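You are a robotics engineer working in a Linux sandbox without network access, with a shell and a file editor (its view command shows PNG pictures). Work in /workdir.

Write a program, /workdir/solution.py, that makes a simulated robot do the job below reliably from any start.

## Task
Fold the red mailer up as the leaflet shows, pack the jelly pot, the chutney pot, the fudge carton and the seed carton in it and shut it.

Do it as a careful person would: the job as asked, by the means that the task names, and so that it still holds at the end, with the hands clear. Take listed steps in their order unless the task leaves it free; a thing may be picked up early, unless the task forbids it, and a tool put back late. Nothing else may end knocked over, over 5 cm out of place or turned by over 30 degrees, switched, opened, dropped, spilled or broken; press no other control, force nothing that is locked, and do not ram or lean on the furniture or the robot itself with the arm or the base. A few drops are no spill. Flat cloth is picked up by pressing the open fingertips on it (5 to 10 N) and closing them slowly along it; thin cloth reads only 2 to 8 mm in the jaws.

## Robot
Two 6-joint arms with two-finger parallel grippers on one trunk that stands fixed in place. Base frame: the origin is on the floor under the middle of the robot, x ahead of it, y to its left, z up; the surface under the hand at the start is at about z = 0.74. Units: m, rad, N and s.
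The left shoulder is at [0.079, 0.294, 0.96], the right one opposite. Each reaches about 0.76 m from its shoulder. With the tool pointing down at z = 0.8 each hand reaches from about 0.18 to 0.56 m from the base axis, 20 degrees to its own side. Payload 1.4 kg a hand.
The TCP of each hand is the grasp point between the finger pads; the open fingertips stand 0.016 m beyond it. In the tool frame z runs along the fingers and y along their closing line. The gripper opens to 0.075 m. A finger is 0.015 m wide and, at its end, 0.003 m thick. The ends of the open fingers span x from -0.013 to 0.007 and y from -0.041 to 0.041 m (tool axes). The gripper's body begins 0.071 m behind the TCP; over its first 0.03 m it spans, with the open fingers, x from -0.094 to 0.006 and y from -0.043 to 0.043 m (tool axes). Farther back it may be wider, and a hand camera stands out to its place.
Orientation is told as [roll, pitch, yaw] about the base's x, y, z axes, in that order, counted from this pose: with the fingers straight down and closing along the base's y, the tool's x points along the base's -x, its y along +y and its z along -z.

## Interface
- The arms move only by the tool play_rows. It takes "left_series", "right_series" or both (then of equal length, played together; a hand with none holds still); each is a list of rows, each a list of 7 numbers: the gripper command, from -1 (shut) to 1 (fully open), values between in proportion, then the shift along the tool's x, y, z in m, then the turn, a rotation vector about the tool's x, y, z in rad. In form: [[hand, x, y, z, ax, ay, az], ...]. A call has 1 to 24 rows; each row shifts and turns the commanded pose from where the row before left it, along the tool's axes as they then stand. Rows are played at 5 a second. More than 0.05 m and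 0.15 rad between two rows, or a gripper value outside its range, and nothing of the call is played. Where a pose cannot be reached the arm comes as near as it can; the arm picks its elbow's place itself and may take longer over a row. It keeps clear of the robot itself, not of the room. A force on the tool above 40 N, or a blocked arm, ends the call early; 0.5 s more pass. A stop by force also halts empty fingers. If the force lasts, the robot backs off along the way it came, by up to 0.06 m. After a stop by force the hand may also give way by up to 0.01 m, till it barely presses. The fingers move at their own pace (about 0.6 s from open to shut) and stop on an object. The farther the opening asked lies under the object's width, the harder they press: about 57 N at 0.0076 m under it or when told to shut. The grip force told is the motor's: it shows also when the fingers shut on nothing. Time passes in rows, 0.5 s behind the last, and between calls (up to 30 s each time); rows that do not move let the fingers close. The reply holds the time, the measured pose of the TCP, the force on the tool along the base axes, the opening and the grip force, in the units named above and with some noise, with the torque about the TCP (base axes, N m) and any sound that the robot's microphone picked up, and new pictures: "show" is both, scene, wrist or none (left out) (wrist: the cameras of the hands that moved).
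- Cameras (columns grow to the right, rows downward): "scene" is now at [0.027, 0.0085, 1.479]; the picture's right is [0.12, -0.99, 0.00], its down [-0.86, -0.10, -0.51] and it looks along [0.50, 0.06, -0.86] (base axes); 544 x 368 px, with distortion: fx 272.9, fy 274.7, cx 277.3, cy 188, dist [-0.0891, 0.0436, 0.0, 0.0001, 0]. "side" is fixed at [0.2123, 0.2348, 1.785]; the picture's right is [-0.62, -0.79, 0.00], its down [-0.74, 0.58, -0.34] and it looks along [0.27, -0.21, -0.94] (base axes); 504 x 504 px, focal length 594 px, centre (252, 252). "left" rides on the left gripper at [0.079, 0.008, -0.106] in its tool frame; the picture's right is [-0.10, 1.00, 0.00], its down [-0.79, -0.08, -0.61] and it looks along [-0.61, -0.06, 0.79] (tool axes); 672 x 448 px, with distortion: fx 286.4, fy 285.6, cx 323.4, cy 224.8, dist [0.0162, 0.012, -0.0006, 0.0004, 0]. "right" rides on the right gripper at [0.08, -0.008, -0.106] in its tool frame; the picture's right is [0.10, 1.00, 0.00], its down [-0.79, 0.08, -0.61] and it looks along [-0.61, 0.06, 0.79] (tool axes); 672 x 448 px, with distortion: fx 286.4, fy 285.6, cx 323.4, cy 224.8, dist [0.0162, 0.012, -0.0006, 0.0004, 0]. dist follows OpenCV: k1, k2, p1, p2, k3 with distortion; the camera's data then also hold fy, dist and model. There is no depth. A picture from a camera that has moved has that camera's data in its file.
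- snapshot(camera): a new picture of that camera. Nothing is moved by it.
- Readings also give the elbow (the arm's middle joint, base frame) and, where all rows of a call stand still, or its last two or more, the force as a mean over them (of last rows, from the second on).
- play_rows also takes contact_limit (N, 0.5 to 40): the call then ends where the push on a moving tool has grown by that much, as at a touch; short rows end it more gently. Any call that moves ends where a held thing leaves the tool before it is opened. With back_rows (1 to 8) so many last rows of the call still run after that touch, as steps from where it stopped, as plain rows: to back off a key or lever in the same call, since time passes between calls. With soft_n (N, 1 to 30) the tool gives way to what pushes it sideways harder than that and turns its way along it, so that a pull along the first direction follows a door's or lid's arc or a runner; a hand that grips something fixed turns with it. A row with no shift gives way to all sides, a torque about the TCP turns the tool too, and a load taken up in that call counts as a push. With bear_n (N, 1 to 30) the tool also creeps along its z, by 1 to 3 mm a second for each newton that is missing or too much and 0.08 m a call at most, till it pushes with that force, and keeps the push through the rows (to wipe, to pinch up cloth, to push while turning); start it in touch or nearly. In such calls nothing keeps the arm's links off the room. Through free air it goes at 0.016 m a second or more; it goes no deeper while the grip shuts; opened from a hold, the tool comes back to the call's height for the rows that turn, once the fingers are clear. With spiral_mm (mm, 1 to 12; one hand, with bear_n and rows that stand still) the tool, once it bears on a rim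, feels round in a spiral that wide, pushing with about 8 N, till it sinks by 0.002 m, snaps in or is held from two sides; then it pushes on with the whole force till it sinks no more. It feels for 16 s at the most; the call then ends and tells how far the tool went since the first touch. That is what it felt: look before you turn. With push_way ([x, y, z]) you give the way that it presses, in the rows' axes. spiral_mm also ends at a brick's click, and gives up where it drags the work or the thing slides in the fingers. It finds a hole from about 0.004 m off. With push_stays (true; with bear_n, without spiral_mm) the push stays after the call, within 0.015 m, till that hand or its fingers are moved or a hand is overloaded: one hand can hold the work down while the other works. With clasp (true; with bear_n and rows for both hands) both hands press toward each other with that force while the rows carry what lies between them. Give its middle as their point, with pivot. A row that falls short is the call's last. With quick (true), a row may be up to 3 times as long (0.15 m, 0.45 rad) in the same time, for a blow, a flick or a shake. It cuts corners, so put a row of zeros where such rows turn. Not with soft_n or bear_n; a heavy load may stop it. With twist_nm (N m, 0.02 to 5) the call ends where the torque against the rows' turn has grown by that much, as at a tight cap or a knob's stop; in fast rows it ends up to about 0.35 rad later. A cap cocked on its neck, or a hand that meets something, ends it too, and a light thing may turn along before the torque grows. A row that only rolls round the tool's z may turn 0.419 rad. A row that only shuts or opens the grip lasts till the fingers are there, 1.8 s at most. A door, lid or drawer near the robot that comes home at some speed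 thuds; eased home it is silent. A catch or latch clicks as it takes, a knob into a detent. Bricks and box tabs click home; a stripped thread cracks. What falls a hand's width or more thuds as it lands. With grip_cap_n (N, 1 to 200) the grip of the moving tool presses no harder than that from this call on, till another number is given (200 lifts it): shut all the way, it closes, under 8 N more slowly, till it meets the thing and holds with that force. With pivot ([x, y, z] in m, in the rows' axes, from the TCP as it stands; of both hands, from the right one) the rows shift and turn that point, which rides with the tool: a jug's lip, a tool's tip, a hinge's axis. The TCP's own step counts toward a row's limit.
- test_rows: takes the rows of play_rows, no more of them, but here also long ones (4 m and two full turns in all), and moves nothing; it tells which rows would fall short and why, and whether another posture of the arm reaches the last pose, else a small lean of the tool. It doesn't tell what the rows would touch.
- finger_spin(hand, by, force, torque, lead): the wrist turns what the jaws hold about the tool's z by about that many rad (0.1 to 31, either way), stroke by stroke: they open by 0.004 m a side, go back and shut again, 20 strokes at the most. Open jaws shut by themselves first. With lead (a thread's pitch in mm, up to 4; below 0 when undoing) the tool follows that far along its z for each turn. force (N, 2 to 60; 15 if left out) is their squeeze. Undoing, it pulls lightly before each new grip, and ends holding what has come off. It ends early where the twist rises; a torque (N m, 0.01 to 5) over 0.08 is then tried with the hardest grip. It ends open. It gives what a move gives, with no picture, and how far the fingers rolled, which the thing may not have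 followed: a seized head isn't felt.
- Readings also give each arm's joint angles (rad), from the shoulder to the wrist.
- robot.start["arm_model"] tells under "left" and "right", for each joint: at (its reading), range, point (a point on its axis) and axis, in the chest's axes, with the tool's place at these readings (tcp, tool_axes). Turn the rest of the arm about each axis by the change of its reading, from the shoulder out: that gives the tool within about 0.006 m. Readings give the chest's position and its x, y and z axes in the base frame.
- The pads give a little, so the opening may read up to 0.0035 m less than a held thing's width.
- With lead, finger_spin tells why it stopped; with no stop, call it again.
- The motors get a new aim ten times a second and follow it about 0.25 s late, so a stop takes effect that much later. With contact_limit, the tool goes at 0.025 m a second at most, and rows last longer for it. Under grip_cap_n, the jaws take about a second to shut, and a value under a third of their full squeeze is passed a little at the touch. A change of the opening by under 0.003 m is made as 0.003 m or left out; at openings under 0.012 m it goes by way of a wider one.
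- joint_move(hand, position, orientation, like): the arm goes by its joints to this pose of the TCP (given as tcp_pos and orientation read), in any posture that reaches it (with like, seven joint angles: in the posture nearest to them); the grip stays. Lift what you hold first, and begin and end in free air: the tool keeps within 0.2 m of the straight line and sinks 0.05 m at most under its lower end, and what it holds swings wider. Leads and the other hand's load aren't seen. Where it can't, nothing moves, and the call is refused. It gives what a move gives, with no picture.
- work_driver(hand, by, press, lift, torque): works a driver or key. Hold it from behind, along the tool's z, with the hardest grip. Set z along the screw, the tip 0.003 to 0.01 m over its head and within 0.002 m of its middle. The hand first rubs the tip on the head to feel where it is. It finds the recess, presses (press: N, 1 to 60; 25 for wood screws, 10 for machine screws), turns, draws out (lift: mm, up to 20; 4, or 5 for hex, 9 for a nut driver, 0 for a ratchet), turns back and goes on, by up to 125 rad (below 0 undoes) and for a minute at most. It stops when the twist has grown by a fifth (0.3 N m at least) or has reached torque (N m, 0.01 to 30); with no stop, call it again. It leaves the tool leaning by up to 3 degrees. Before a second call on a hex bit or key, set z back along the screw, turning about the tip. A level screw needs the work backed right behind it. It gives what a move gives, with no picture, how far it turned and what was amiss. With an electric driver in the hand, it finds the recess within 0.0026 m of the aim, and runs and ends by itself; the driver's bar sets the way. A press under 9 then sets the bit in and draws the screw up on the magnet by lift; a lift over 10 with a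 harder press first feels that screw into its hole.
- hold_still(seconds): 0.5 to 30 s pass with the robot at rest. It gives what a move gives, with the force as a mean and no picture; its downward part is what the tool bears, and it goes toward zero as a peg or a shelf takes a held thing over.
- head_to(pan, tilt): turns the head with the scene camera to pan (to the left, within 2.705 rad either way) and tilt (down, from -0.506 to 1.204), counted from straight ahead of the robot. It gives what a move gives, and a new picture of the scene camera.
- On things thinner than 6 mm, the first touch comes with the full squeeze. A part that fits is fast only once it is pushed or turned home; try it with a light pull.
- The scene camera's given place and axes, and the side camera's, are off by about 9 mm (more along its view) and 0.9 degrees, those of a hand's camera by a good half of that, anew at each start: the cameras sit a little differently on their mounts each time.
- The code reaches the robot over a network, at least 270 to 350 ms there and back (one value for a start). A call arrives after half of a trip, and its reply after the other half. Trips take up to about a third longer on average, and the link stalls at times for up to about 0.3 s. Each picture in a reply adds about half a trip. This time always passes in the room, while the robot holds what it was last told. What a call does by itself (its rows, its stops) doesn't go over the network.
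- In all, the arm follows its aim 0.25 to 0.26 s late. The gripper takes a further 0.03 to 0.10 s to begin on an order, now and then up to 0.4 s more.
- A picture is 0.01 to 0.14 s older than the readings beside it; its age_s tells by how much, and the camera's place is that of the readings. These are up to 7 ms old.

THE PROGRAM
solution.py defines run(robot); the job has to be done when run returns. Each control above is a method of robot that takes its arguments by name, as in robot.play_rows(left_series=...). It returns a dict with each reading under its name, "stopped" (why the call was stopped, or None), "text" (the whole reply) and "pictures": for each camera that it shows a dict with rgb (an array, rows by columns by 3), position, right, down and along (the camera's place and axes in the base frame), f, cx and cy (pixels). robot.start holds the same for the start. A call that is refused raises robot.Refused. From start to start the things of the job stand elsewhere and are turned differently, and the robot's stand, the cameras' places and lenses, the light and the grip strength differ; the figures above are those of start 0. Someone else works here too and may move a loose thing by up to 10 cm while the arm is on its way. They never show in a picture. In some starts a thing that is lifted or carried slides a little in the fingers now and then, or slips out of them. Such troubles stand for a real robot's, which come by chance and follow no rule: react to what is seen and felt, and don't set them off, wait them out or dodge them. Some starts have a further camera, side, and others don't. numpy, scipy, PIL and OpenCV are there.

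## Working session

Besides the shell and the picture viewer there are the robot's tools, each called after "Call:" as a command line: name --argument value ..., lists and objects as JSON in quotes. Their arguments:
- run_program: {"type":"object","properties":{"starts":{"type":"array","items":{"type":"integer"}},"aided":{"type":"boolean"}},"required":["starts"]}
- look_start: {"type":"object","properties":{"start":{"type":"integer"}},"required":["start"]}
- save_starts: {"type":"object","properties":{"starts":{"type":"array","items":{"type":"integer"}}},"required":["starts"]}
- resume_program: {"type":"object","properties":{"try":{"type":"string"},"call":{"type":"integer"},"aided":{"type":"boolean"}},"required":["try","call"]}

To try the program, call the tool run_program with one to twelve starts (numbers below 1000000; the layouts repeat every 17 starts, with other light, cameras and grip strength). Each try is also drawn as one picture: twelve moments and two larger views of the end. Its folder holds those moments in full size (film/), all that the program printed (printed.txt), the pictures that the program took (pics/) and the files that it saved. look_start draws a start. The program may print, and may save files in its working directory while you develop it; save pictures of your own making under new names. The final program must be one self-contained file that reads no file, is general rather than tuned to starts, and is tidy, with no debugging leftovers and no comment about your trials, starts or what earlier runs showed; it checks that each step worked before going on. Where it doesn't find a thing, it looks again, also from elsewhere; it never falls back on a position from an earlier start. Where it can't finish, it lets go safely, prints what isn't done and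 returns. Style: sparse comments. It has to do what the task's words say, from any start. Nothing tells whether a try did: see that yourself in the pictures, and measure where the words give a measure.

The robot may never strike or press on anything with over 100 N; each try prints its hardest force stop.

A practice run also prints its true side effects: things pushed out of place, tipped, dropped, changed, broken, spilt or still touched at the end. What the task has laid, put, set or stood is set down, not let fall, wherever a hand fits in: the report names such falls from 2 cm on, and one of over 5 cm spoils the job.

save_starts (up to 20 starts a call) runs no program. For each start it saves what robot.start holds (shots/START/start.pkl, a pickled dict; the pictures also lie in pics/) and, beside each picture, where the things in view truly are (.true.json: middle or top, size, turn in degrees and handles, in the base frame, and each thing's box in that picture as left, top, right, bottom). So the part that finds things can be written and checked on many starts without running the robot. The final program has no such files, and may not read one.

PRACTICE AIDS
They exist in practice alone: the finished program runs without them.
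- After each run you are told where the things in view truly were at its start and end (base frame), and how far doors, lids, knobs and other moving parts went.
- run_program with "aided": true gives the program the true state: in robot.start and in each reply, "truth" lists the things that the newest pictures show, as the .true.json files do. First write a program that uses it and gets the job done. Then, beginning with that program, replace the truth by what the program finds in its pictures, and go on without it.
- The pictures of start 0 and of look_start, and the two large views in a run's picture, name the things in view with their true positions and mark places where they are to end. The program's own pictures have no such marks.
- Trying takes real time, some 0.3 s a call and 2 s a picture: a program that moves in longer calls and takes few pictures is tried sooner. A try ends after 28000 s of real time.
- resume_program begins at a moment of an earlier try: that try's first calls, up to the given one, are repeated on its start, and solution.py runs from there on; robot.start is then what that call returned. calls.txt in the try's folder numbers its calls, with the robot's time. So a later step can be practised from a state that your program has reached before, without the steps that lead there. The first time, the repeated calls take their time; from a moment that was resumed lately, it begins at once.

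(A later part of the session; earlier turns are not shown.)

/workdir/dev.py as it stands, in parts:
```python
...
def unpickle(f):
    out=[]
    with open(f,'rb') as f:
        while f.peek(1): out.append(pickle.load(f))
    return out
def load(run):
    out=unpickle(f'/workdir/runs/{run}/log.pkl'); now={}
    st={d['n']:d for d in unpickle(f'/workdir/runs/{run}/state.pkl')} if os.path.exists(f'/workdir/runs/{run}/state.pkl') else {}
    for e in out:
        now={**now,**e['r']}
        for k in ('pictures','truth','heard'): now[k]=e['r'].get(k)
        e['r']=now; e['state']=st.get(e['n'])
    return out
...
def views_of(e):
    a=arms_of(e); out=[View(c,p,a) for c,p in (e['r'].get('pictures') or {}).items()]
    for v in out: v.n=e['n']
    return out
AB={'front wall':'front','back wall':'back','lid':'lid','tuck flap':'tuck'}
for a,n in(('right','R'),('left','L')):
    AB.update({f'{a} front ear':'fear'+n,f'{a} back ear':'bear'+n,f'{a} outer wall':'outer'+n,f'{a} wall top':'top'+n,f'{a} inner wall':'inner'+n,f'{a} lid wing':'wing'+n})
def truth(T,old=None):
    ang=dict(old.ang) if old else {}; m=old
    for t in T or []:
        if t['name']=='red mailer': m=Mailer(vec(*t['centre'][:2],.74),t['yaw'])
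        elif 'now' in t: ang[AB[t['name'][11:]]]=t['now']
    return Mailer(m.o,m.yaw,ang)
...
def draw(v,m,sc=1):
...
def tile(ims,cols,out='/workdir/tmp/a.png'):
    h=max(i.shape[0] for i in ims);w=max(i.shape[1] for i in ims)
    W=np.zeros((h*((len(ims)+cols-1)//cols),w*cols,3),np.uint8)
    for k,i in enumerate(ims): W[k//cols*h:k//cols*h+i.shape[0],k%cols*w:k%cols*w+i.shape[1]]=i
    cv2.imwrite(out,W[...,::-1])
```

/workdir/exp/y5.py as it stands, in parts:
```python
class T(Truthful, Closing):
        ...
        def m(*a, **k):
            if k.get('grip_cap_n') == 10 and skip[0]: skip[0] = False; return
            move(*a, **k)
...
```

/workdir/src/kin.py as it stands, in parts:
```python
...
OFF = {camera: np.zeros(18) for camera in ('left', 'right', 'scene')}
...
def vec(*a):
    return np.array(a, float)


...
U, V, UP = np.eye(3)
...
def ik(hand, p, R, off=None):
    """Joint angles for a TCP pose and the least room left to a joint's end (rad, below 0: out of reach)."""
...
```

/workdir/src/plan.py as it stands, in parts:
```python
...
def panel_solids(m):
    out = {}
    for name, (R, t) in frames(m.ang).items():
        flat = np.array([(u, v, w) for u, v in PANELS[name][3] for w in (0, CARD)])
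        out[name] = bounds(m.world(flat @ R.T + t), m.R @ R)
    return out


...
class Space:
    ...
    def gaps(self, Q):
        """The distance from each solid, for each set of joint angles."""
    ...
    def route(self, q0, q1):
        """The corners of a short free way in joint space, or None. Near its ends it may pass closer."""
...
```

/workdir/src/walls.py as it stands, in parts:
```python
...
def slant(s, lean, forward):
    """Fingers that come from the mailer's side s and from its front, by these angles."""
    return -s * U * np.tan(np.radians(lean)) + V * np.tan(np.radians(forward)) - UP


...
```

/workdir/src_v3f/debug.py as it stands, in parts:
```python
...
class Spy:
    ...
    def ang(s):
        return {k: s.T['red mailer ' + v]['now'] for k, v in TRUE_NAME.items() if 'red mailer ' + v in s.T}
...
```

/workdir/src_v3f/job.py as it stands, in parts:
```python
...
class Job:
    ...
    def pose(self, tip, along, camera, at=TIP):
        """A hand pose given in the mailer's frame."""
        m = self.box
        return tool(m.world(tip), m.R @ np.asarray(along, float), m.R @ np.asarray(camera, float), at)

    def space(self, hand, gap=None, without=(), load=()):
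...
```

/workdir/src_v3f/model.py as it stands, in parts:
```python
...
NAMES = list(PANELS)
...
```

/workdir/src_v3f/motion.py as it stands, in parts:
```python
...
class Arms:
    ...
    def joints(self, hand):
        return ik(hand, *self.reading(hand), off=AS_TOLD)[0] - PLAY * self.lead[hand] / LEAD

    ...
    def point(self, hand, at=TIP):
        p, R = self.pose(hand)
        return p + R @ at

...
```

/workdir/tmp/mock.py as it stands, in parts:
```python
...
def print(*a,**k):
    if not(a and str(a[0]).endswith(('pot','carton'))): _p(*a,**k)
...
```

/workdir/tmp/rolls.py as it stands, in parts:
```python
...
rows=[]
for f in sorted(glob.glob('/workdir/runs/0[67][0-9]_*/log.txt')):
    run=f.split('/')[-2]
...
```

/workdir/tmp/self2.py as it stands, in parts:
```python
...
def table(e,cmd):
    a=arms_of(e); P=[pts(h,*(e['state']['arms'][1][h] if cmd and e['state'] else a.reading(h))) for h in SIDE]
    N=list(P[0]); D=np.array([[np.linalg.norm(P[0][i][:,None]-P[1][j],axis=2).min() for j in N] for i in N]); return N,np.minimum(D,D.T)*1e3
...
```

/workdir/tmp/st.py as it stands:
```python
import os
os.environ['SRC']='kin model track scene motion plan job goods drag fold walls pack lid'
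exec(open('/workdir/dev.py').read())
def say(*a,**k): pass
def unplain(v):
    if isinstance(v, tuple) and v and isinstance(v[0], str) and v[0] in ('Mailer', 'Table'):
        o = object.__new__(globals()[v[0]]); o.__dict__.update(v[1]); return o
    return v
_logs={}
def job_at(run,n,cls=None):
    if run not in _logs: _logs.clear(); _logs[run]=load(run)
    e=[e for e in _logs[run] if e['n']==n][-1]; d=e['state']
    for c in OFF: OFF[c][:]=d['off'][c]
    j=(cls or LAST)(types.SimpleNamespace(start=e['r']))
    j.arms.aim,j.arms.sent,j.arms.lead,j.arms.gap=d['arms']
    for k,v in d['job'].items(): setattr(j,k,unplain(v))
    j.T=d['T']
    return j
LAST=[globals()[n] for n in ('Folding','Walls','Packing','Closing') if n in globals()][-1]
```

```bash
cd /workdir && cat > tmp/modes.py <<'E'
import re,glob,sys,pickle
exec(open('/workdir/dev.py').read())
N={'front':'front wall','back':'back wall'}
for d in sorted(glob.glob('/workdir/runs/0[67][0-9]_*')):
    run=d.split('/')[-1]
    if run[:3]<sys.argv[1] or not os.path.exists(d+'/log.txt'): continue
    txt=open(d+'/log.txt').read(); rolls=re.findall(r'#(\d+) rolled ([lr])(\[.*?\])',txt)
    if not rolls: continue
    st={x['n']:x['T'] for x in unpickle(d+'/state.pkl')}; seen=set()
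    for n,h,p in rolls:
        if h in seen: continue
        seen.add(h); n=int(n); s='left' if h=='l' else 'right'
        g=lambda k,name: st[k].get('red mailer '+name,{}).get('now',-1)
        print(run[:3],run[9:].ljust(3),h,p.replace('  ',' '),' | '.join(' '.join(f"{g(k,name):.1f}" for name in ('front wall','back wall',s+' front ear',s+' back ear',s+' wall top',s+' inner wall')) for k in (n-1,n,n+7)))
E
python3 tmp/modes.py 067 | grep " l "; python3 tmp/modes.py 070 | grep " r "
```

```text
067 17  l [-88  2 34] 87.1 88.1 98.2 89.2 6.1 5.3 | 87.1 88.1 94.1 90.0 99.2 35.1 | 87.1 88.1 89.5 89.5 79.1 101.3
067 20  l [-87 -2 32] 88.3 90.9 97.4 89.3 6.4 5.6 | 88.3 90.9 94.6 90.0 98.9 33.9 | 88.3 90.9 89.5 89.5 73.8 98.3
067 25  l [-87 -3 34] 89.3 90.1 96.7 89.2 6.3 5.5 | 89.3 90.2 94.3 89.5 98.2 35.3 | 89.3 90.1 89.6 89.5 69.9 108.2
067 28  l [-87 -1 35] 87.7 90.5 98.2 89.4 6.6 5.8 | 87.7 90.5 94.8 89.9 98.9 32.0 | 87.7 90.5 89.5 89.5 74.4 97.2
067 29  l [-88  0 34] 87.3 87.7 98.9 89.0 6.7 5.9 | 87.3 87.7 92.6 89.5 98.3 35.7 | 87.3 87.7 89.5 89.5 73.7 98.5
067 30  l [-87  0 32] 87.7 89.5 99.2 90.2 6.3 5.4 | 87.7 89.5 94.1 90.2 99.1 36.1 | 87.7 89.5 89.5 89.5 72.3 107.9
067 31  l [-97 11 40] 87.5 88.5 97.9 89.6 3.5 2.7 | 87.5 88.5 89.3 89.3 81.5 66.9 | 87.5 88.5 89.5 89.6 71.1 109.0
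067 33  l [-89 -2 31] 87.3 90.3 99.8 89.1 6.8 5.9 | 87.3 90.3 94.1 90.2 98.6 40.8 | 87.3 90.3 89.6 89.6 73.6 106.6
068 35  l [-88  1 34] 87.6 88.5 98.6 90.9 6.5 5.7 | 87.6 88.5 93.8 90.9 98.9 35.5 | 87.6 88.5 89.5 89.5 69.6 109.1
068 36  l [-86 -2 32] 88.1 90.5 99.3 89.8 6.1 5.3 | 88.1 90.5 95.2 90.0 98.9 35.4 | 88.1 90.5 89.6 89.6 72.7 107.5
068 38  l [-86 -2 33] 86.5 90.6 99.2 89.4 6.5 5.7 | 86.5 90.6 93.4 89.8 98.6 38.7 | 86.5 90.6 89.6 89.6 72.7 107.5
068 39  l [-86 -2 33] 87.6 90.5 98.8 90.7 6.2 5.4 | 87.6 90.5 93.8 90.7 98.7 34.0 | 87.6 90.5 89.5 89.5 70.0 105.7
068 40  l [-87  2 34] 87.3 90.1 99.2 89.1 6.5 5.7 | 87.3 90.1 93.7 89.5 98.5 38.7 | 87.3 90.4 89.5 89.5 72.2 101.2
068 41  l [-86  1 36] 88.3 90.6 99.0 89.3 6.5 5.8 | 88.3 90.6 96.0 90.0 98.9 30.9 | 88.3 90.6 89.6 89.6 71.2 108.9
068 44  l [-89  2 33] 86.9 88.0 98.0 89.1 6.4 5.6 | 86.9 88.0 91.2 89.4 98.0 37.1 | 86.9 88.0 89.5 89.5 71.3 102.9
068 49  l [-88 -1 33] 85.2 88.2 97.4 89.4 6.3 5.5 | 85.2 88.2 93.1 89.6 96.3 38.0 | 85.2 88.2 89.5 89.5 70.9 109.2
068 50  l [-99 11 37] 87.4 90.8 98.5 89.2 6.5 5.7 | 87.4 90.8 89.7 89.5 88.5 65.2 | 87.4 90.8 89.5 89.5 71.9 101.7
070 201 l [-86  1 34] 86.1 90.4 98.0 89.3 6.3 5.4 | 86.1 90.4 93.9 89.9 98.9 33.0 | 86.1 90.4 89.6 89.6 73.0 107.2
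070 202 l [-89 -4 30] 85.4 90.1 100.0 89.7 6.4 5.6 | 85.4 90.1 90.1 90.0 97.9 42.5 | 85.4 90.1 89.6 89.6 72.7 107.5
070 210 l [-87  2 32] 86.8 91.9 97.9 89.7 6.2 5.3 | 86.8 91.9 96.7 89.9 71.8 65.0 | 86.8 91.9 89.6 89.6 71.0 109.2
070 211 l [-86  0 33] 88.1 91.0 99.0 89.3 6.4 5.6 | 88.1 91.0 95.9 90.6 98.8 34.9 | 88.1 91.0 89.7 89.7 73.0 107.2
070 212 l [-86  0 32] 87.0 90.8 97.1 89.3 6.4 5.6 | 87.0 90.8 93.9 89.9 98.8 34.5 | 87.0 90.8 89.5 89.6 71.4 108.8
070 213 l [-90 -2 32] 88.2 89.1 98.3 89.4 3.5 2.7 | 88.2 89.1 93.3 89.6 98.6 40.2 | 88.2 89.1 89.6 89.6 73.2 107.1
070 214 l [-88  0 34] 87.3 88.6 97.8 90.8 6.5 5.7 | 87.3 88.6 94.3 90.8 99.0 33.4 | 87.3 88.6 89.5 89.5 73.8 98.1
070 215 l [-86 -3 34] 87.9 90.8 100.0 89.3 6.6 5.8 | 87.9 90.8 95.7 91.0 98.9 34.3 | 87.9 90.8 89.5 89.6 69.8 108.6
071 217 l [-87 -2 33] 88.3 89.9 97.1 89.4 6.4 5.6 | 88.3 89.9 94.6 89.8 99.0 33.2 | 88.3 89.9 89.6 89.6 70.6 109.5
071 218 l [-86  2 41] 84.6 92.1 98.7 89.4 7.0 6.2 | 84.6 92.1 97.1 89.5 72.5 53.8 | 84.6 92.1 89.5 89.6 70.0 110.1
071 219 l [-86 -2 30] 89.1 90.0 97.0 89.3 6.3 5.5 | 89.4 90.0 94.1 89.5 98.5 37.3 | 89.5 90.0 89.8 89.8 72.2 107.9
071 220 l [-89 -2 30] 88.0 90.2 93.0 89.5 97.9 34.4 | 88.0 90.2 90.7 89.5 98.2 44.8 | 88.0 90.3 89.5 89.5 71.5 102.4
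071 221 l [-88 -2 34] 87.3 90.2 98.7 89.3 6.5 5.7 | 87.3 90.2 93.6 89.6 98.6 34.9 | 87.3 90.2 89.5 89.5 73.9 97.8
071 222 l [-86 -2 34] 88.2 87.5 98.2 89.0 6.4 5.6 | 89.1 87.5 94.8 89.6 98.7 32.5 | 89.1 87.5 89.5 89.5 75.1 105.1
071 223 l [-89  0 34] 88.0 88.9 97.0 89.2 6.5 5.7 | 88.0 88.9 90.9 89.6 98.4 36.2 | 88.0 88.9 89.6 89.6 73.5 106.8
070 201 r [88 -3 32] 88.0 90.9 99.3 89.3 6.5 5.7 | 88.0 90.9 93.8 89.5 98.2 39.1 | 88.0 90.9 89.6 89.6 73.0 107.3
070 202 r [86 -3 33] 87.9 90.4 100.6 89.3 6.4 5.6 | 87.9 90.4 94.4 89.7 98.8 33.2 | 87.9 90.4 89.6 89.6 71.5 108.7
070 210 r [88 -6 31] 88.1 90.8 96.8 89.5 6.4 5.6 | 88.1 90.8 94.7 90.0 98.9 33.9 | 88.1 90.8 89.5 89.5 73.8 98.2
070 211 r [87 -1 34] 89.1 91.1 99.1 90.4 6.5 5.7 | 89.1 91.1 96.1 90.3 98.9 32.2 | 89.1 91.1 89.6 89.5 73.4 98.7
070 212 r [86 -4 32] 88.1 91.0 99.0 90.5 6.3 5.5 | 88.1 91.0 94.9 90.4 98.8 33.4 | 88.1 91.0 89.6 89.6 71.2 108.9
070 213 r [88 -1 34] 88.9 89.1 96.9 89.1 6.9 6.1 | 88.9 89.1 94.9 89.5 98.5 34.8 | 88.9 89.1 89.6 89.6 73.1 107.1
070 214 r [87 -2 33] 88.6 88.1 98.8 89.1 6.6 5.8 | 88.6 88.1 95.2 89.8 98.9 33.5 | 88.6 88.1 89.6 89.6 73.8 106.4
070 215 r [88 0 31] 89.6 88.5 94.9 91.3 18.7 11.5 | 89.6 88.5 94.6 90.4 99.2 37.6 | 89.6 88.5 89.5 89.5 69.8 105.9
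071 217 r [88 -2 33] 88.9 89.1 96.6 89.2 6.7 5.9 | 88.9 89.1 94.2 89.6 98.8 35.4 | 88.9 89.1 89.5 89.5 74.5 97.0
071 219 r [87 -2 33] 89.7 90.1 98.1 89.3 6.5 5.7 | 89.7 90.1 93.4 89.5 98.1 35.7 | 89.7 90.1 89.6 89.6 72.3 107.9
071 220 r [87 -5 33] 89.3 88.6 91.8 89.1 6.5 5.7 | 89.3 88.6 91.8 89.4 98.4 35.4 | 89.3 88.6 89.5 89.5 72.9 107.4
071 221 r [88 -2 35] 88.1 90.3 97.9 88.3 6.5 5.7 | 88.1 90.3 95.3 89.9 99.1 32.1 | 88.1 90.3 89.6 89.6 69.7 108.9
071 222 r [87 -2 32] 89.3 87.9 97.0 89.6 6.4 5.6 | 89.3 87.9 94.9 89.7 98.9 35.9 | 89.3 87.9 89.5 89.5 72.0 108.1
071 223 r [88 -1 33] 89.1 89.0 98.1 89.2 6.6 5.8 | 89.1 89.0 95.9 89.9 99.1 34.1 | 89.1 89.0 89.6 89.6 72.6 107.6
```

```bash
cd /workdir && python3 - <<'E'
exec(open('/workdir/tmp/st.py').read())
j=job_at('071_start216',280); a=j.arms; m=j.box
print(m.o,m.yaw,{k:round(v) for k,v in m.ang.items() if abs(v)>2}, j.holds, j.table.foot, j.goods)
hand='left'; s=-1
tip=vec(s*.055,-.0605,.027); pose=j.pose(tip+UP*.05,slant(s,33,0),s*U)
sp=j.space(hand,.045); q1,room=ik(hand,*pose); q0=a.joints(hand)
names=list(j.goods)+NAMES if isinstance(NAMES,list) else list(j.goods)+list(NAMES)
names=['top','trunk','n1','n2']+list(j.goods)+list(panel_solids(m))+['leaflet']+['arm']*20
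for q in (q0,q1): print([(names[k],round(g,3)) for k,g in enumerate(sp.gaps(q[None])[0]) if g<.04])
print(np.degrees(q0),np.degrees(q1),room,a.point('left'),a.point('right'))
t=time.time(); print(sp.route(q0,q1),time.time()-t)
E
```

```text
[ 0.405 -0.023  0.74 ] -90.93168213335461 {'front': 76, 'back': 105, 'lid': 12, 'fearR': 2, 'fearL': 16} {} [[ 0.632 -0.116]
 [ 0.604  0.288]] {'fudge carton': (array([ 0.398, -0.456,  0.74 ]), np.int64(156)), 'jelly pot': (array([0.341, 0.566, 0.74 ]), 0), 'seed carton': (array([ 0.5  , -0.455,  0.74 ]), np.int64(159)), 'chutney pot': (array([0.318, 0.472, 0.74 ]), 0)}
[]
[('front', np.float64(0.017)), ('lid', np.float64(-0.002)), ('tuck', np.float64(-0.002)), ('wingL', np.float64(0.001))]
[-52.145   3.503 100.34   62.978  93.665   4.118] [ 36.204  21.73  116.169  20.631  63.853 -52.958] 1.0264613948114292 [0.242 0.539 0.962] [ 0.24  -0.541  0.965]
None 5.845354795455933
```

```bash
cd /workdir && cat > tmp/backs.py <<'E'
import re,glob,sys,pickle
exec(open('/workdir/dev.py').read())
for d in sorted(glob.glob('/workdir/runs/0[67][0-9]_*')):
    run=d.split('/')[-1]
    if run[:3]<sys.argv[1] or not os.path.exists(d+'/log.txt'): continue
    txt=open(d+'/log.txt').read(); hs=re.findall(r'#(\d+) pinch r(\[.*?\]).*\n#(\d+) ear held r(\[.*?\]) F(\[.*?\])',txt)
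    if not hs: continue
    S={x['n']:x for x in unpickle(d+'/state.pkl')}
    ro=[int(n) for n in re.findall(r'#(\d+) (?:down|upright|let go) l',txt)]
    for n0,p0,n1,p1,F in hs[-1:]:
        n0,n1=int(n0),int(n1); g=lambda k: S[k]['T']['red mailer back wall']['now']
        def pitch(k):
            return 0
        est=S[n0-8]['job']['box'][1]['ang']['back']; est2=S[n0]['job']['box'][1]['ang']['back']; est3=S[n1+3]['job']['box'][1]['ang']['back']
        print(run[:3],run[9:].ljust(3),f'est {est:.0f} {est2:.0f} true {g(n0-3):.1f} pinch {g(n0):.1f}',p0,'held',p1,F,f'{g(n1):.1f} (est {est3:.0f})',[g(k) for k in ro if k>n1][:3])
E
python3 tmp/backs.py 068 | sed 's/  */ /g'
```

```text
068 35 est 72 71 true 71.2 pinch 71.3 [102 31 39] held [100 19 28] [ 0.6 -1.2 -6.5] 88.7 (est 89) [88.5, 88.5, 88.5]
068 36 est 72 71 true 71.3 pinch 71.3 [99 33 39] held [99 21 26] [ 0.4 -1. -7.5] 90.6 (est 91) [90.5, 90.5, 90.5]
068 38 est 73 71 true 72.3 pinch 72.3 [99 32 40] held [99 21 28] [ 0.2 0.6 -9.7] 90.8 (est 90) [90.6, 90.6, 90.6]
068 39 est 72 72 true 71.6 pinch 71.6 [100 33 37] held [99 21 26] [ 0.4 -1.3 -7.3] 90.5 (est 90) [90.5, 90.5, 90.5]
068 40 est 73 73 true 72.1 pinch 72.1 [99 31 41] held [97 19 28] [ 0.5 1.2 -10.2] 90.2 (est 91) [90.1, 90.1, 90.2]
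068 41 est 72 72 true 71.5 pinch 71.5 [100 34 38] held [99 21 26] [ 0.5 -1.3 -7.6] 90.7 (est 91) [90.6, 90.6, 90.6]
068 44 est 71 71 true 70.7 pinch 70.8 [102 31 37] held [100 20 27] [ 0.9 -2.4 -5.4] 88.4 (est 89) [88.0, 88.0, 88.0]
068 49 est 72 73 true 71.8 pinch 71.8 [102 30 39] held [99 19 27] [ 0.9 -1.6 -5.6] 88.5 (est 90) [88.2, 88.2, 88.2]
068 50 est 71 70 true 70.2 pinch 70.2 [101 33 41] held [98 19 27] [ 1. -1.2 -8.1] 91.0 (est 91) [90.8, 90.8, 90.8]
070 201 est 72 73 true 72.2 pinch 72.2 [100 33 39] held [99 20 27] [ 0.4 -0.1 -8.5] 90.6 (est 91) [90.4, 90.4, 90.4]
070 202 est 72 72 true 71.1 pinch 71.2 [100 33 39] held [98 21 27] [ 0.4 -0.6 -7.7] 90.1 (est 91) [90.1, 90.1, 90.1]
070 210 est 86 85 true 82.7 pinch 83.0 [99 26 33] held [97 20 26] [ 0.4 0.5 -10.3] 91.8 (est 94) [91.9, 91.9, 91.9]
070 211 est 71 72 true 71.1 pinch 71.1 [100 32 39] held [99 20 27] [ 0.6 -1.3 -7. ] 91.1 (est 92) [91.0, 91.0, 91.0]
070 212 est 72 72 true 71.1 pinch 71.1 [101 33 40] held [100 21 27] [ 0.3 -1. -7.9] 90.9 (est 91) [90.8, 90.8, 90.8]
070 213 est 89 81 true 79.2 pinch 79.2 [100 27 34] held [99 20 27] [ 0.1 0.6 -9.9] 89.0 (est 90) [89.1, 89.1, 89.1]
070 214 est 72 72 true 71.7 pinch 71.8 [101 32 39] held [99 20 28] [ 0.8 -1.8 -6. ] 89.1 (est 90) [88.6, 88.6, 88.6]
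070 215 est 72 72 true 71.7 pinch 71.7 [101 33 40] held [99 21 29] [ 0.2 0.1 -8.8] 91.0 (est 91) [90.8, 90.8, 90.8]
071 217 est 71 71 true 71.1 pinch 71.1 [101 33 39] held [100 21 28] [ 0.4 -1.4 -7. ] 90.1 (est 91) [89.9, 89.9, 89.9]
071 218 est 71 70 true 70.9 pinch 70.9 [101 35 41] held [100 23 29] [ 0.3 -1.9 -6.5] 91.7 (est 91) [92.1, 92.1, 92.1]
071 219 est 73 73 true 72.0 pinch 72.1 [100 32 38] held [100 22 26] [ 0.5 -2.2 -6.6] 90.1 (est 91) [90.0, 90.0, 90.0]
071 220 est 72 73 true 71.5 pinch 71.5 [100 32 40] held [96 20 27] [ 0.6 0.2 -8.7] 90.3 (est 91) [90.2, 90.2, 89.9]
071 221 est 72 72 true 71.3 pinch 71.5 [102 33 39] held [100 21 28] [ 0.4 -1.6 -6.8] 90.4 (est 91) [90.3, 90.2, 90.2]
071 222 est 73 73 true 72.0 pinch 72.0 [101 29 37] held [100 20 27] [ 0.7 -2. -5.9] 87.9 (est 90) [87.5, 87.5, 87.5]
071 223 est 72 73 true 71.9 pinch 71.9 [101 31 37] held [98 21 28] [ 0.8 -1.7 -6.3] 89.2 (est 91) [88.9, 88.9, 88.9]
```

```bash
cd /workdir && cat src/track.py | sed -n '60,294p'
```

```text
                Q = (hull - self.p) @ self.R
                if (Q[:, 2] > .02).sum() > 2:
                    px = np.clip(self.pixels(Q[Q[:, 2] > .02]), -3000, 3000)
                    cv2.fillConvexPoly(mask, cv2.convexHull(px.astype(np.int32)), 1)
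        self.blind = cv2.dilate(mask, np.ones((9, 9), np.uint8))

    def pixels(self, Q):
        xy = Q[..., :2] / np.maximum(Q[..., 2:], 1e-3)
        r2 = np.minimum((xy ** 2).sum(-1, keepdims=True), 3.)
        k1, k2, p1, p2, k3 = self.k
        tang = 2 * xy * (xy @ vec(p2, p1))[..., None] + r2 * vec(p2, p1)
        return (xy * (1 + r2 * (k1 + r2 * (k2 + r2 * k3))) + tang) * self.f + self.c

    def project(self, P):
        return self.pixels((P - self.p) @ self.R)

    def sample(self, px, img=None):
        grid = px.astype(np.float32).reshape(len(px), -1, 2)
        img = self.img if img is None else img
        out = cv2.remap(img, grid, None, cv2.INTER_LINEAR, borderMode=cv2.BORDER_CONSTANT, borderValue=(1, 1, 1))
        return out.reshape(px.shape[:-1] + img.shape[2:])

    def sees(self, px):
        return self.sample(px, self.blind) == 0


def visible_edges(view, m, panels):
    """The edge points that the view shows: panel, place on the blank, pixel, normal, pixels between points,
    and whether more card lies behind."""
    F, eye, bend = frames(m.ang), m.local(view.p), np.r_[0, [m.ang[n] for n in NAMES[1:]]][EDGE_HINGE]
    k = np.flatnonzero(panels[EDGE_PANEL] & ((EDGE_HINGE == 0) | (np.abs(bend) > 25)))
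    panel, out = EDGE_PANEL[k], EDGE_OUT[k]
    up = np.array([(F[n][0].T @ (eye - F[n][1]))[2] > CARD / 2 for n in NAMES])[panel]
    flat = EDGE_AT[k] + CARD * np.outer(up, UP) + out * (.0024 * (.5 - up) * sd(bend[k]))[:, None]
    P, beyond, further = [place(F, panel, flat + d) for d in (0, .001 * out, .004 * np.cross(UP, out))]
    px = view.project(m.world(P))
    across, along = view.project(m.world(beyond)) - px, view.project(m.world(further)) - px
    size = np.linalg.norm(along, axis=1) + 1e-9
    n = along[:, ::-1] * (1, -1) / size[:, None]
    width = (n * across).sum(1)
    ok = np.flatnonzero(view.sees(px) & (np.abs(width) > .03 * size) & ((m.world(P) - view.p) @ view.R[:, 2] > .04))
    hit = first_hit(F, eye, beyond[ok], panel[ok])
    ok, backed = ok[hit > .999], np.isfinite(hit[hit > .999])
    return panel[ok], flat[ok], px[ok], (n * np.sign(width)[:, None])[ok], size[ok], backed


def match_edges(view, m, reach, panels):
    """Looks across each visible edge for the end of the red or, with card behind it, for a step in the shade."""
    panel, flat, px, n, size, backed = visible_edges(view, m, panels)
    if not len(panel):
        return None
    s = np.arange(-reach - 4, reach + 4.1, .5)
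    col = view.sample(px[:, None] + s[:, None] * n[:, None])
    red, shade = np.cumsum([np.clip((redness(col) - RED) / .25 + .5, 0, 1), np.log(col[..., 0] + 6)], 2)
    i = np.arange(8, len(s) - 8)
    within = (red[:, i - 1] - red[:, i - 7]) / 6
    step = np.abs(shade[:, i + 4] - shade[:, i] - shade[:, i - 1] + shade[:, i - 5]) / 4
    score = within - (red[:, i + 3] - red[:, i]) / 3
    score = np.maximum(score, backed[:, None] * within * .9 * np.tanh(step / .2))
    near = score * np.exp(-.25 * (s[i] / max(reach, 3)) ** 2)
    k, best = np.arange(len(panel)), near.argmax(1)
    j = i[best]
    a, b = col[k, j - 5], col[k, j + 4]
    mix = ((col[k[:, None], j[:, None] + np.arange(-5, 5)] - b[:, None]) * (a - b)[:, None]).sum(2)
    mix = np.clip(mix / (((a - b) ** 2).sum(1)[:, None] + 1e-6), 0, 1)
    found = px + (s[j] - 2.75 + .5 * mix.sum(1))[:, None] * n
    good = (score[k, best] > .5) & view.sees(found + 3 * n)
    close = (score * np.exp(-.5 * (s[i] / np.clip(size / 2, 1.2, 5)[:, None]) ** 2)).max(1)
    support = (close - .4 - .6 * (1 - within.max(1))) @ np.minimum(size / 4, 1)
    return dict(panel=panel[good], flat=flat[good], px=found[good], n=n[good], tried=panel, support=support)


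def support(m, views, panels):
    """How well the pictures bear out the edges of these panels."""
    matches = [match_edges(v, m, 3 if v.name == 'scene' else 8, panels) for v in views]
    return sum(e['support'] for e in matches if e)


ALL = carried_by(['base'])
RED = .6
SURE = .5
APEX = vec(.006, .0012, .016)
OFF_SD = np.r_[.007, .007, .009, np.radians([.6, .6, .6, .7, .5, .6, 2, 2, 2.3]), .007, .005, .003, np.radians([.15, .15, .1])]
JITTER_SD = np.r_[[.0008] * 3, np.radians([.16] * 3)]


def fingertips(views):
    """The pixels of a hand's two open fingertips: the tops of what stays grey in all its pictures."""
    view, out = views[0], []
    warm = np.mean([v.img[..., 0] - .6 * v.img[..., 2] for v in views], 0)
    for guess in view.pixels((open_tips(view) - view.told[0]) @ view.told[1]):
        corner = guess.astype(int) - (55, 60)
        crop = warm[corner[1]:corner[1] + 130, corner[0]:corner[0] + 110]
        level = np.percentile(crop, (4, 70)).mean()
        fine = cv2.resize(crop, None, fx=4, fy=4, interpolation=cv2.INTER_CUBIC) < level
        parts = cv2.connectedComponents(fine.astype(np.uint8))[1]
        body = parts == np.bincount(parts[-8:][fine[-8:]], minlength=2).argmax()
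        top = np.argmax(body.sum(1) >= 8)
        if top < 8 or not 8 < body[top + 24:top + 25].sum() < 80:
            return None
        out.append(corner + (vec(np.nonzero(body[top:top + 12])[1].mean() + .5, top) / 4 - .5))
    return np.array(out)


def open_tips(view):
    return np.array([APEX * (1, s, 1) + (0, s * view.arms[view.name][1] / 2, 0) for s in (-1, 1)])


def fit(m, views, free, reaches=(14, 8, 4, 3), tips=None, panels=ALL):
    """Fits the mailer's free values (name: how far each may be off) to its edges in the views.
    With tips, each hand's fingertip pixels, it also fits OFF."""
    cameras = [] if tips is None else sorted({v.name for v in views})
    n, k = len(free), len(free) + 18 * len(cameras)
    sd = np.r_[list(free.values()), np.tile(OFF_SD, len(cameras)), np.tile(JITTER_SD, len(views))]
    x, eye = np.zeros(len(sd)), np.eye(len(sd))
    at = {name: np.arange(18) + n + 18 * i for i, name in enumerate(cameras)}
    for name in cameras:
        x[at[name]] = OFF[name]

    def mailer(x):
        return m.moved(**dict(zip(free, x)))

    def aim(i, x):
        v, y = views[i], x[k + 6 * i:k + 6 * i + 6]
        p, R = v.camera(x[at[v.name]] if cameras else OFF[v.name])
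        return p + R @ (y[:3] - np.cross(y[3:], (0, 0, .14))), R @ rotv(y[3:])

    def miss(v, e, P, p, R):
        return ((v.pixels((P - p) @ R) - e['px']) * e['n']).sum(1)

    def tip_miss(v, x):
        p, R = v.mount(x[at[v.name]])
        return (v.pixels((open_tips(v) - p) @ R) - tips[v.name]).ravel()

    for reach in reaches:
        for i, v in enumerate(views):
            if cameras:
                OFF[v.name][:] = x[at[v.name]]
                v.refresh()
            v.p, v.R = aim(i, x)
            v.edges = match_edges(v, mailer(x), reach, panels)
        for scale in (reach / 2, reach / 4, max(reach / 8, .6)):
            H, g = np.diag(1 / sd ** 2), x / sd ** 2
            shapes = [(s, frames(s.ang)) for s in [mailer(x)] + [mailer(x + eye[j] * sd[j] * 1e-3) for j in range(n)]]
            for i, v in enumerate(views):
                if v.edges and len(v.edges['px']):
                    e, own = v.edges, np.r_[at.get(v.name, []), k + 6 * i + np.arange(6)].astype(int)
                    P, *others = [s.world(place(F, e['panel'], e['flat'])) for s, F in shapes]
                    here = aim(i, x)
                    r = e['miss'] = miss(v, e, P, *here)
                    J = [miss(v, e, Q, *here) for Q in others] + [miss(v, e, P, *aim(i, x + eye[j] * sd[j] * 1e-3)) for j in own]
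                    own = np.r_[np.arange(n), own]
                    J = (np.array(J) - r).T / (sd[own] * 1e-3)
                    w = 1 / (1 + (r / scale) ** 2) ** 2 / max(2 * scale, 2.5) ** 2
                    H[np.ix_(own, own)] += J.T @ (J * w[:, None])
                    g[own] += J.T @ (r * w)
            for name in tips or ():
                v, own = next(v for v in views if v.name == name), at[name]
                r = tip_miss(v, x)
                J = (np.array([tip_miss(v, x + eye[j] * sd[j] * 1e-3) for j in own]) - r).T / (sd[own] * 1e-3)
                H[np.ix_(own, own)] += J.T @ J / 1.2 ** 2
                g[own] += J.T @ r / 1.2 ** 2
            x = x - np.linalg.solve(H, g)
    for name in cameras:
        OFF[name][:] = x[at[name]]
    out = mailer(x)
    out.spread = dict(zip(free, np.sqrt(np.diag(np.linalg.inv(H)))))
    out.hits, out.tried = np.zeros(len(NAMES)), np.zeros(len(NAMES))
    for i, v in enumerate(views):
        v.jitter = x[k + 6 * i:k + 6 * i + 6]  #D
        if v.edges and len(v.edges['px']):
            out.hits += np.bincount(v.edges['panel'][np.abs(v.edges['miss']) < 1.5], minlength=len(NAMES))
            out.tried += np.bincount(v.edges['tried'], minlength=len(NAMES))
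    out.share = out.hits.sum() / max(out.tried.sum(), 100)
    return out


def top_view(view, xs, ys, z):
    """The picture laid on a level, rows along x and columns along y, and where it shows that level."""
    px = view.project(np.stack(np.broadcast_arrays(xs[:, None], ys, z), -1))
    return view.sample(px), view.sees(px)


def find_blank(view, cell=.005):
    xs, ys = np.arange(-.1, .95, cell), np.arange(-.65, .65, cell)
    colour, seen = top_view(view, xs, ys, TABLE + CARD)
    red = (np.where(redness(colour) > RED, 1, -1) * seen).astype(np.float32)
    best, half = (0, None), int(.32 / cell)
    for yaw in range(-180, 180, 4):
        shape = np.zeros((2 * half + 1,) * 2, np.uint8)
        for *_, poly in PANELS.values():
            cv2.fillPoly(shape, [np.round((poly @ rz(yaw)[:2, :2].T)[:, ::-1] / cell + half).astype(np.int32)], 1)
        weights = 2. * shape - cv2.dilate(shape, np.ones((9, 9), np.uint8))
        _, score, _, (j, i) = cv2.minMaxLoc(cv2.matchTemplate(red, weights.astype(np.float32), cv2.TM_CCORR))
        if score / np.abs(weights).sum() > best[0]:
            best = score / np.abs(weights).sum(), Mailer((xs[i + half], ys[j + half], TABLE), yaw)
    return best[1] if best[0] > .45 else None


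def adjust(m, views, before, expected, known):
    """Seeks the hinges that were worked on between where they stood and where they should stand, then fits all."""
    moved = carried_by(expected)
    if expected:
        m = max((m.moved(**{n: f * (before[n] - a) for n, a in expected.items()}) for f in np.arange(0, 1.01, .1)),
                key=lambda m: support(m, views, moved))
    for name in [name for name in expected if 'top' not in name]:
        panels, low, high = carried_by([name]), *sorted((before[name], expected[name]))
        turns = np.arange(low - 15, high + 20, 2 if panels.sum() > 3 else 4) - m.ang[name]
        m = max((m.moved(**{name: t}) for t in turns),
                key=lambda m: support(m, views, panels) - 3 * np.tanh(abs(m.ang[name] - expected[name]) / 35))
    free = {name: 5 if name in expected or abs(a) > 3 else .7 for name, a in m.ang.items()
            if name in expected or name not in known}
    m = fit(m, views, dict(x=.01, y=.01, yaw=3, **free), (9, 5, 3))
    m.support = support(m, views, ALL)
    return m


def track(m, views, guesses, known):
    """The mailer as the views show it, from how it was and from guesses of what its hinges stand at now.
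    It is sought all round if it isn't about where it was."""
    def placed(angles, shift=(), loose=1):
        moved = carried_by(angles)
        guess = Mailer(m.o, m.yaw, {**m.ang, **angles}).moved(*shift)
        return fit(guess, views[:1], dict(x=.01 * loose, y=.01 * loose, yaw=4 * loose), (12, 8, 4)[loose == 1:],
                   panels=ALL if moved.sum() > 8 else ~moved)

    found = [adjust(placed(angles), views, m.ang, angles, known) for angles in guesses]
    grid = np.arange(-.09, .1, .03)
    for turns, enough in (((0,), SURE), ((-40, -20, 20, 40), .35)):
        for angles in guesses if max(f.share for f in found) < enough else ():
            others = [placed(angles, (x, y, turn), 3) for x in grid for y in grid for turn in turns]
            others.sort(key=lambda o: -support(o, views[:1], ALL))
            others = [o for k, o in enumerate(others) if all(np.linalg.norm(o.o - p.o) > .006 for p in others[:k])]
            found += [adjust(o, views, m.ang, angles, known) for o in others[:3]]
    return max(found, key=lambda f: f.support - 150 * np.linalg.norm(f.o - m.o))
```

```bash
cd /workdir && python3 - <<'E'
exec(open('/workdir/tmp/st.py').read())
L=load('071_start216'); S=unpickle('runs/071_start216/state.pkl'); ims=[]
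for d in S:
    if 'look' in d and d['n']>=245:
        b=unplain(d['job']['box']); p=unplain(d['prior']); print(d['n'],b.o[:2],round(b.yaw,1),{k:round(v) for k,v in b.ang.items() if abs(v)>2},'guess',d['look'],d['others'])
        if d['n'] in (250,257,273,280):
            for c in OFF: OFF[c][:]=d['off'][c]
            e=[e for e in L if e['n']<=d['n'] and 'scene' in (e['r'].get('pictures') or {})][-1]
            v=views_of(e)[0]; ims.append(draw(v,b,3)[250:850,450:1150])
tile(ims,2)
E
```

```text
250 [0.387 0.023] -179.1 {'front': 87, 'back': 87, 'lid': 10, 'fearR': 2, 'fearL': 17} guess {'back': 83, 'lid': 8} []
257 [0.41 0.02] -180.6 {'front': 85, 'back': 88, 'lid': 11, 'fearR': 2, 'fearL': 17} guess {} []
260 [0.41 0.02] -180.3 {'front': 84, 'back': 88, 'lid': 12, 'fearR': 2, 'fearL': 17} guess {} []
273 [ 0.405 -0.02 ] -90.9 {'front': 77, 'back': 106, 'lid': 12, 'fearR': 2, 'fearL': 17} guess {'front': 86, 'back': 77} []
280 [ 0.405 -0.023] -90.9 {'front': 76, 'back': 105, 'lid': 12, 'fearR': 2, 'fearL': 16} guess {'bearR': 54.15} [{}]
287 [ 0.405 -0.024] -90.9 {'front': 77, 'back': 105, 'lid': 13, 'fearR': 2, 'fearL': 16} guess {'bearR': 54.15} [{}]
294 [ 0.405 -0.024] -91.0 {'front': 77, 'back': 106, 'lid': 13, 'fearR': 2, 'fearL': 17} guess {'bearR': 54.15} [{}]
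```

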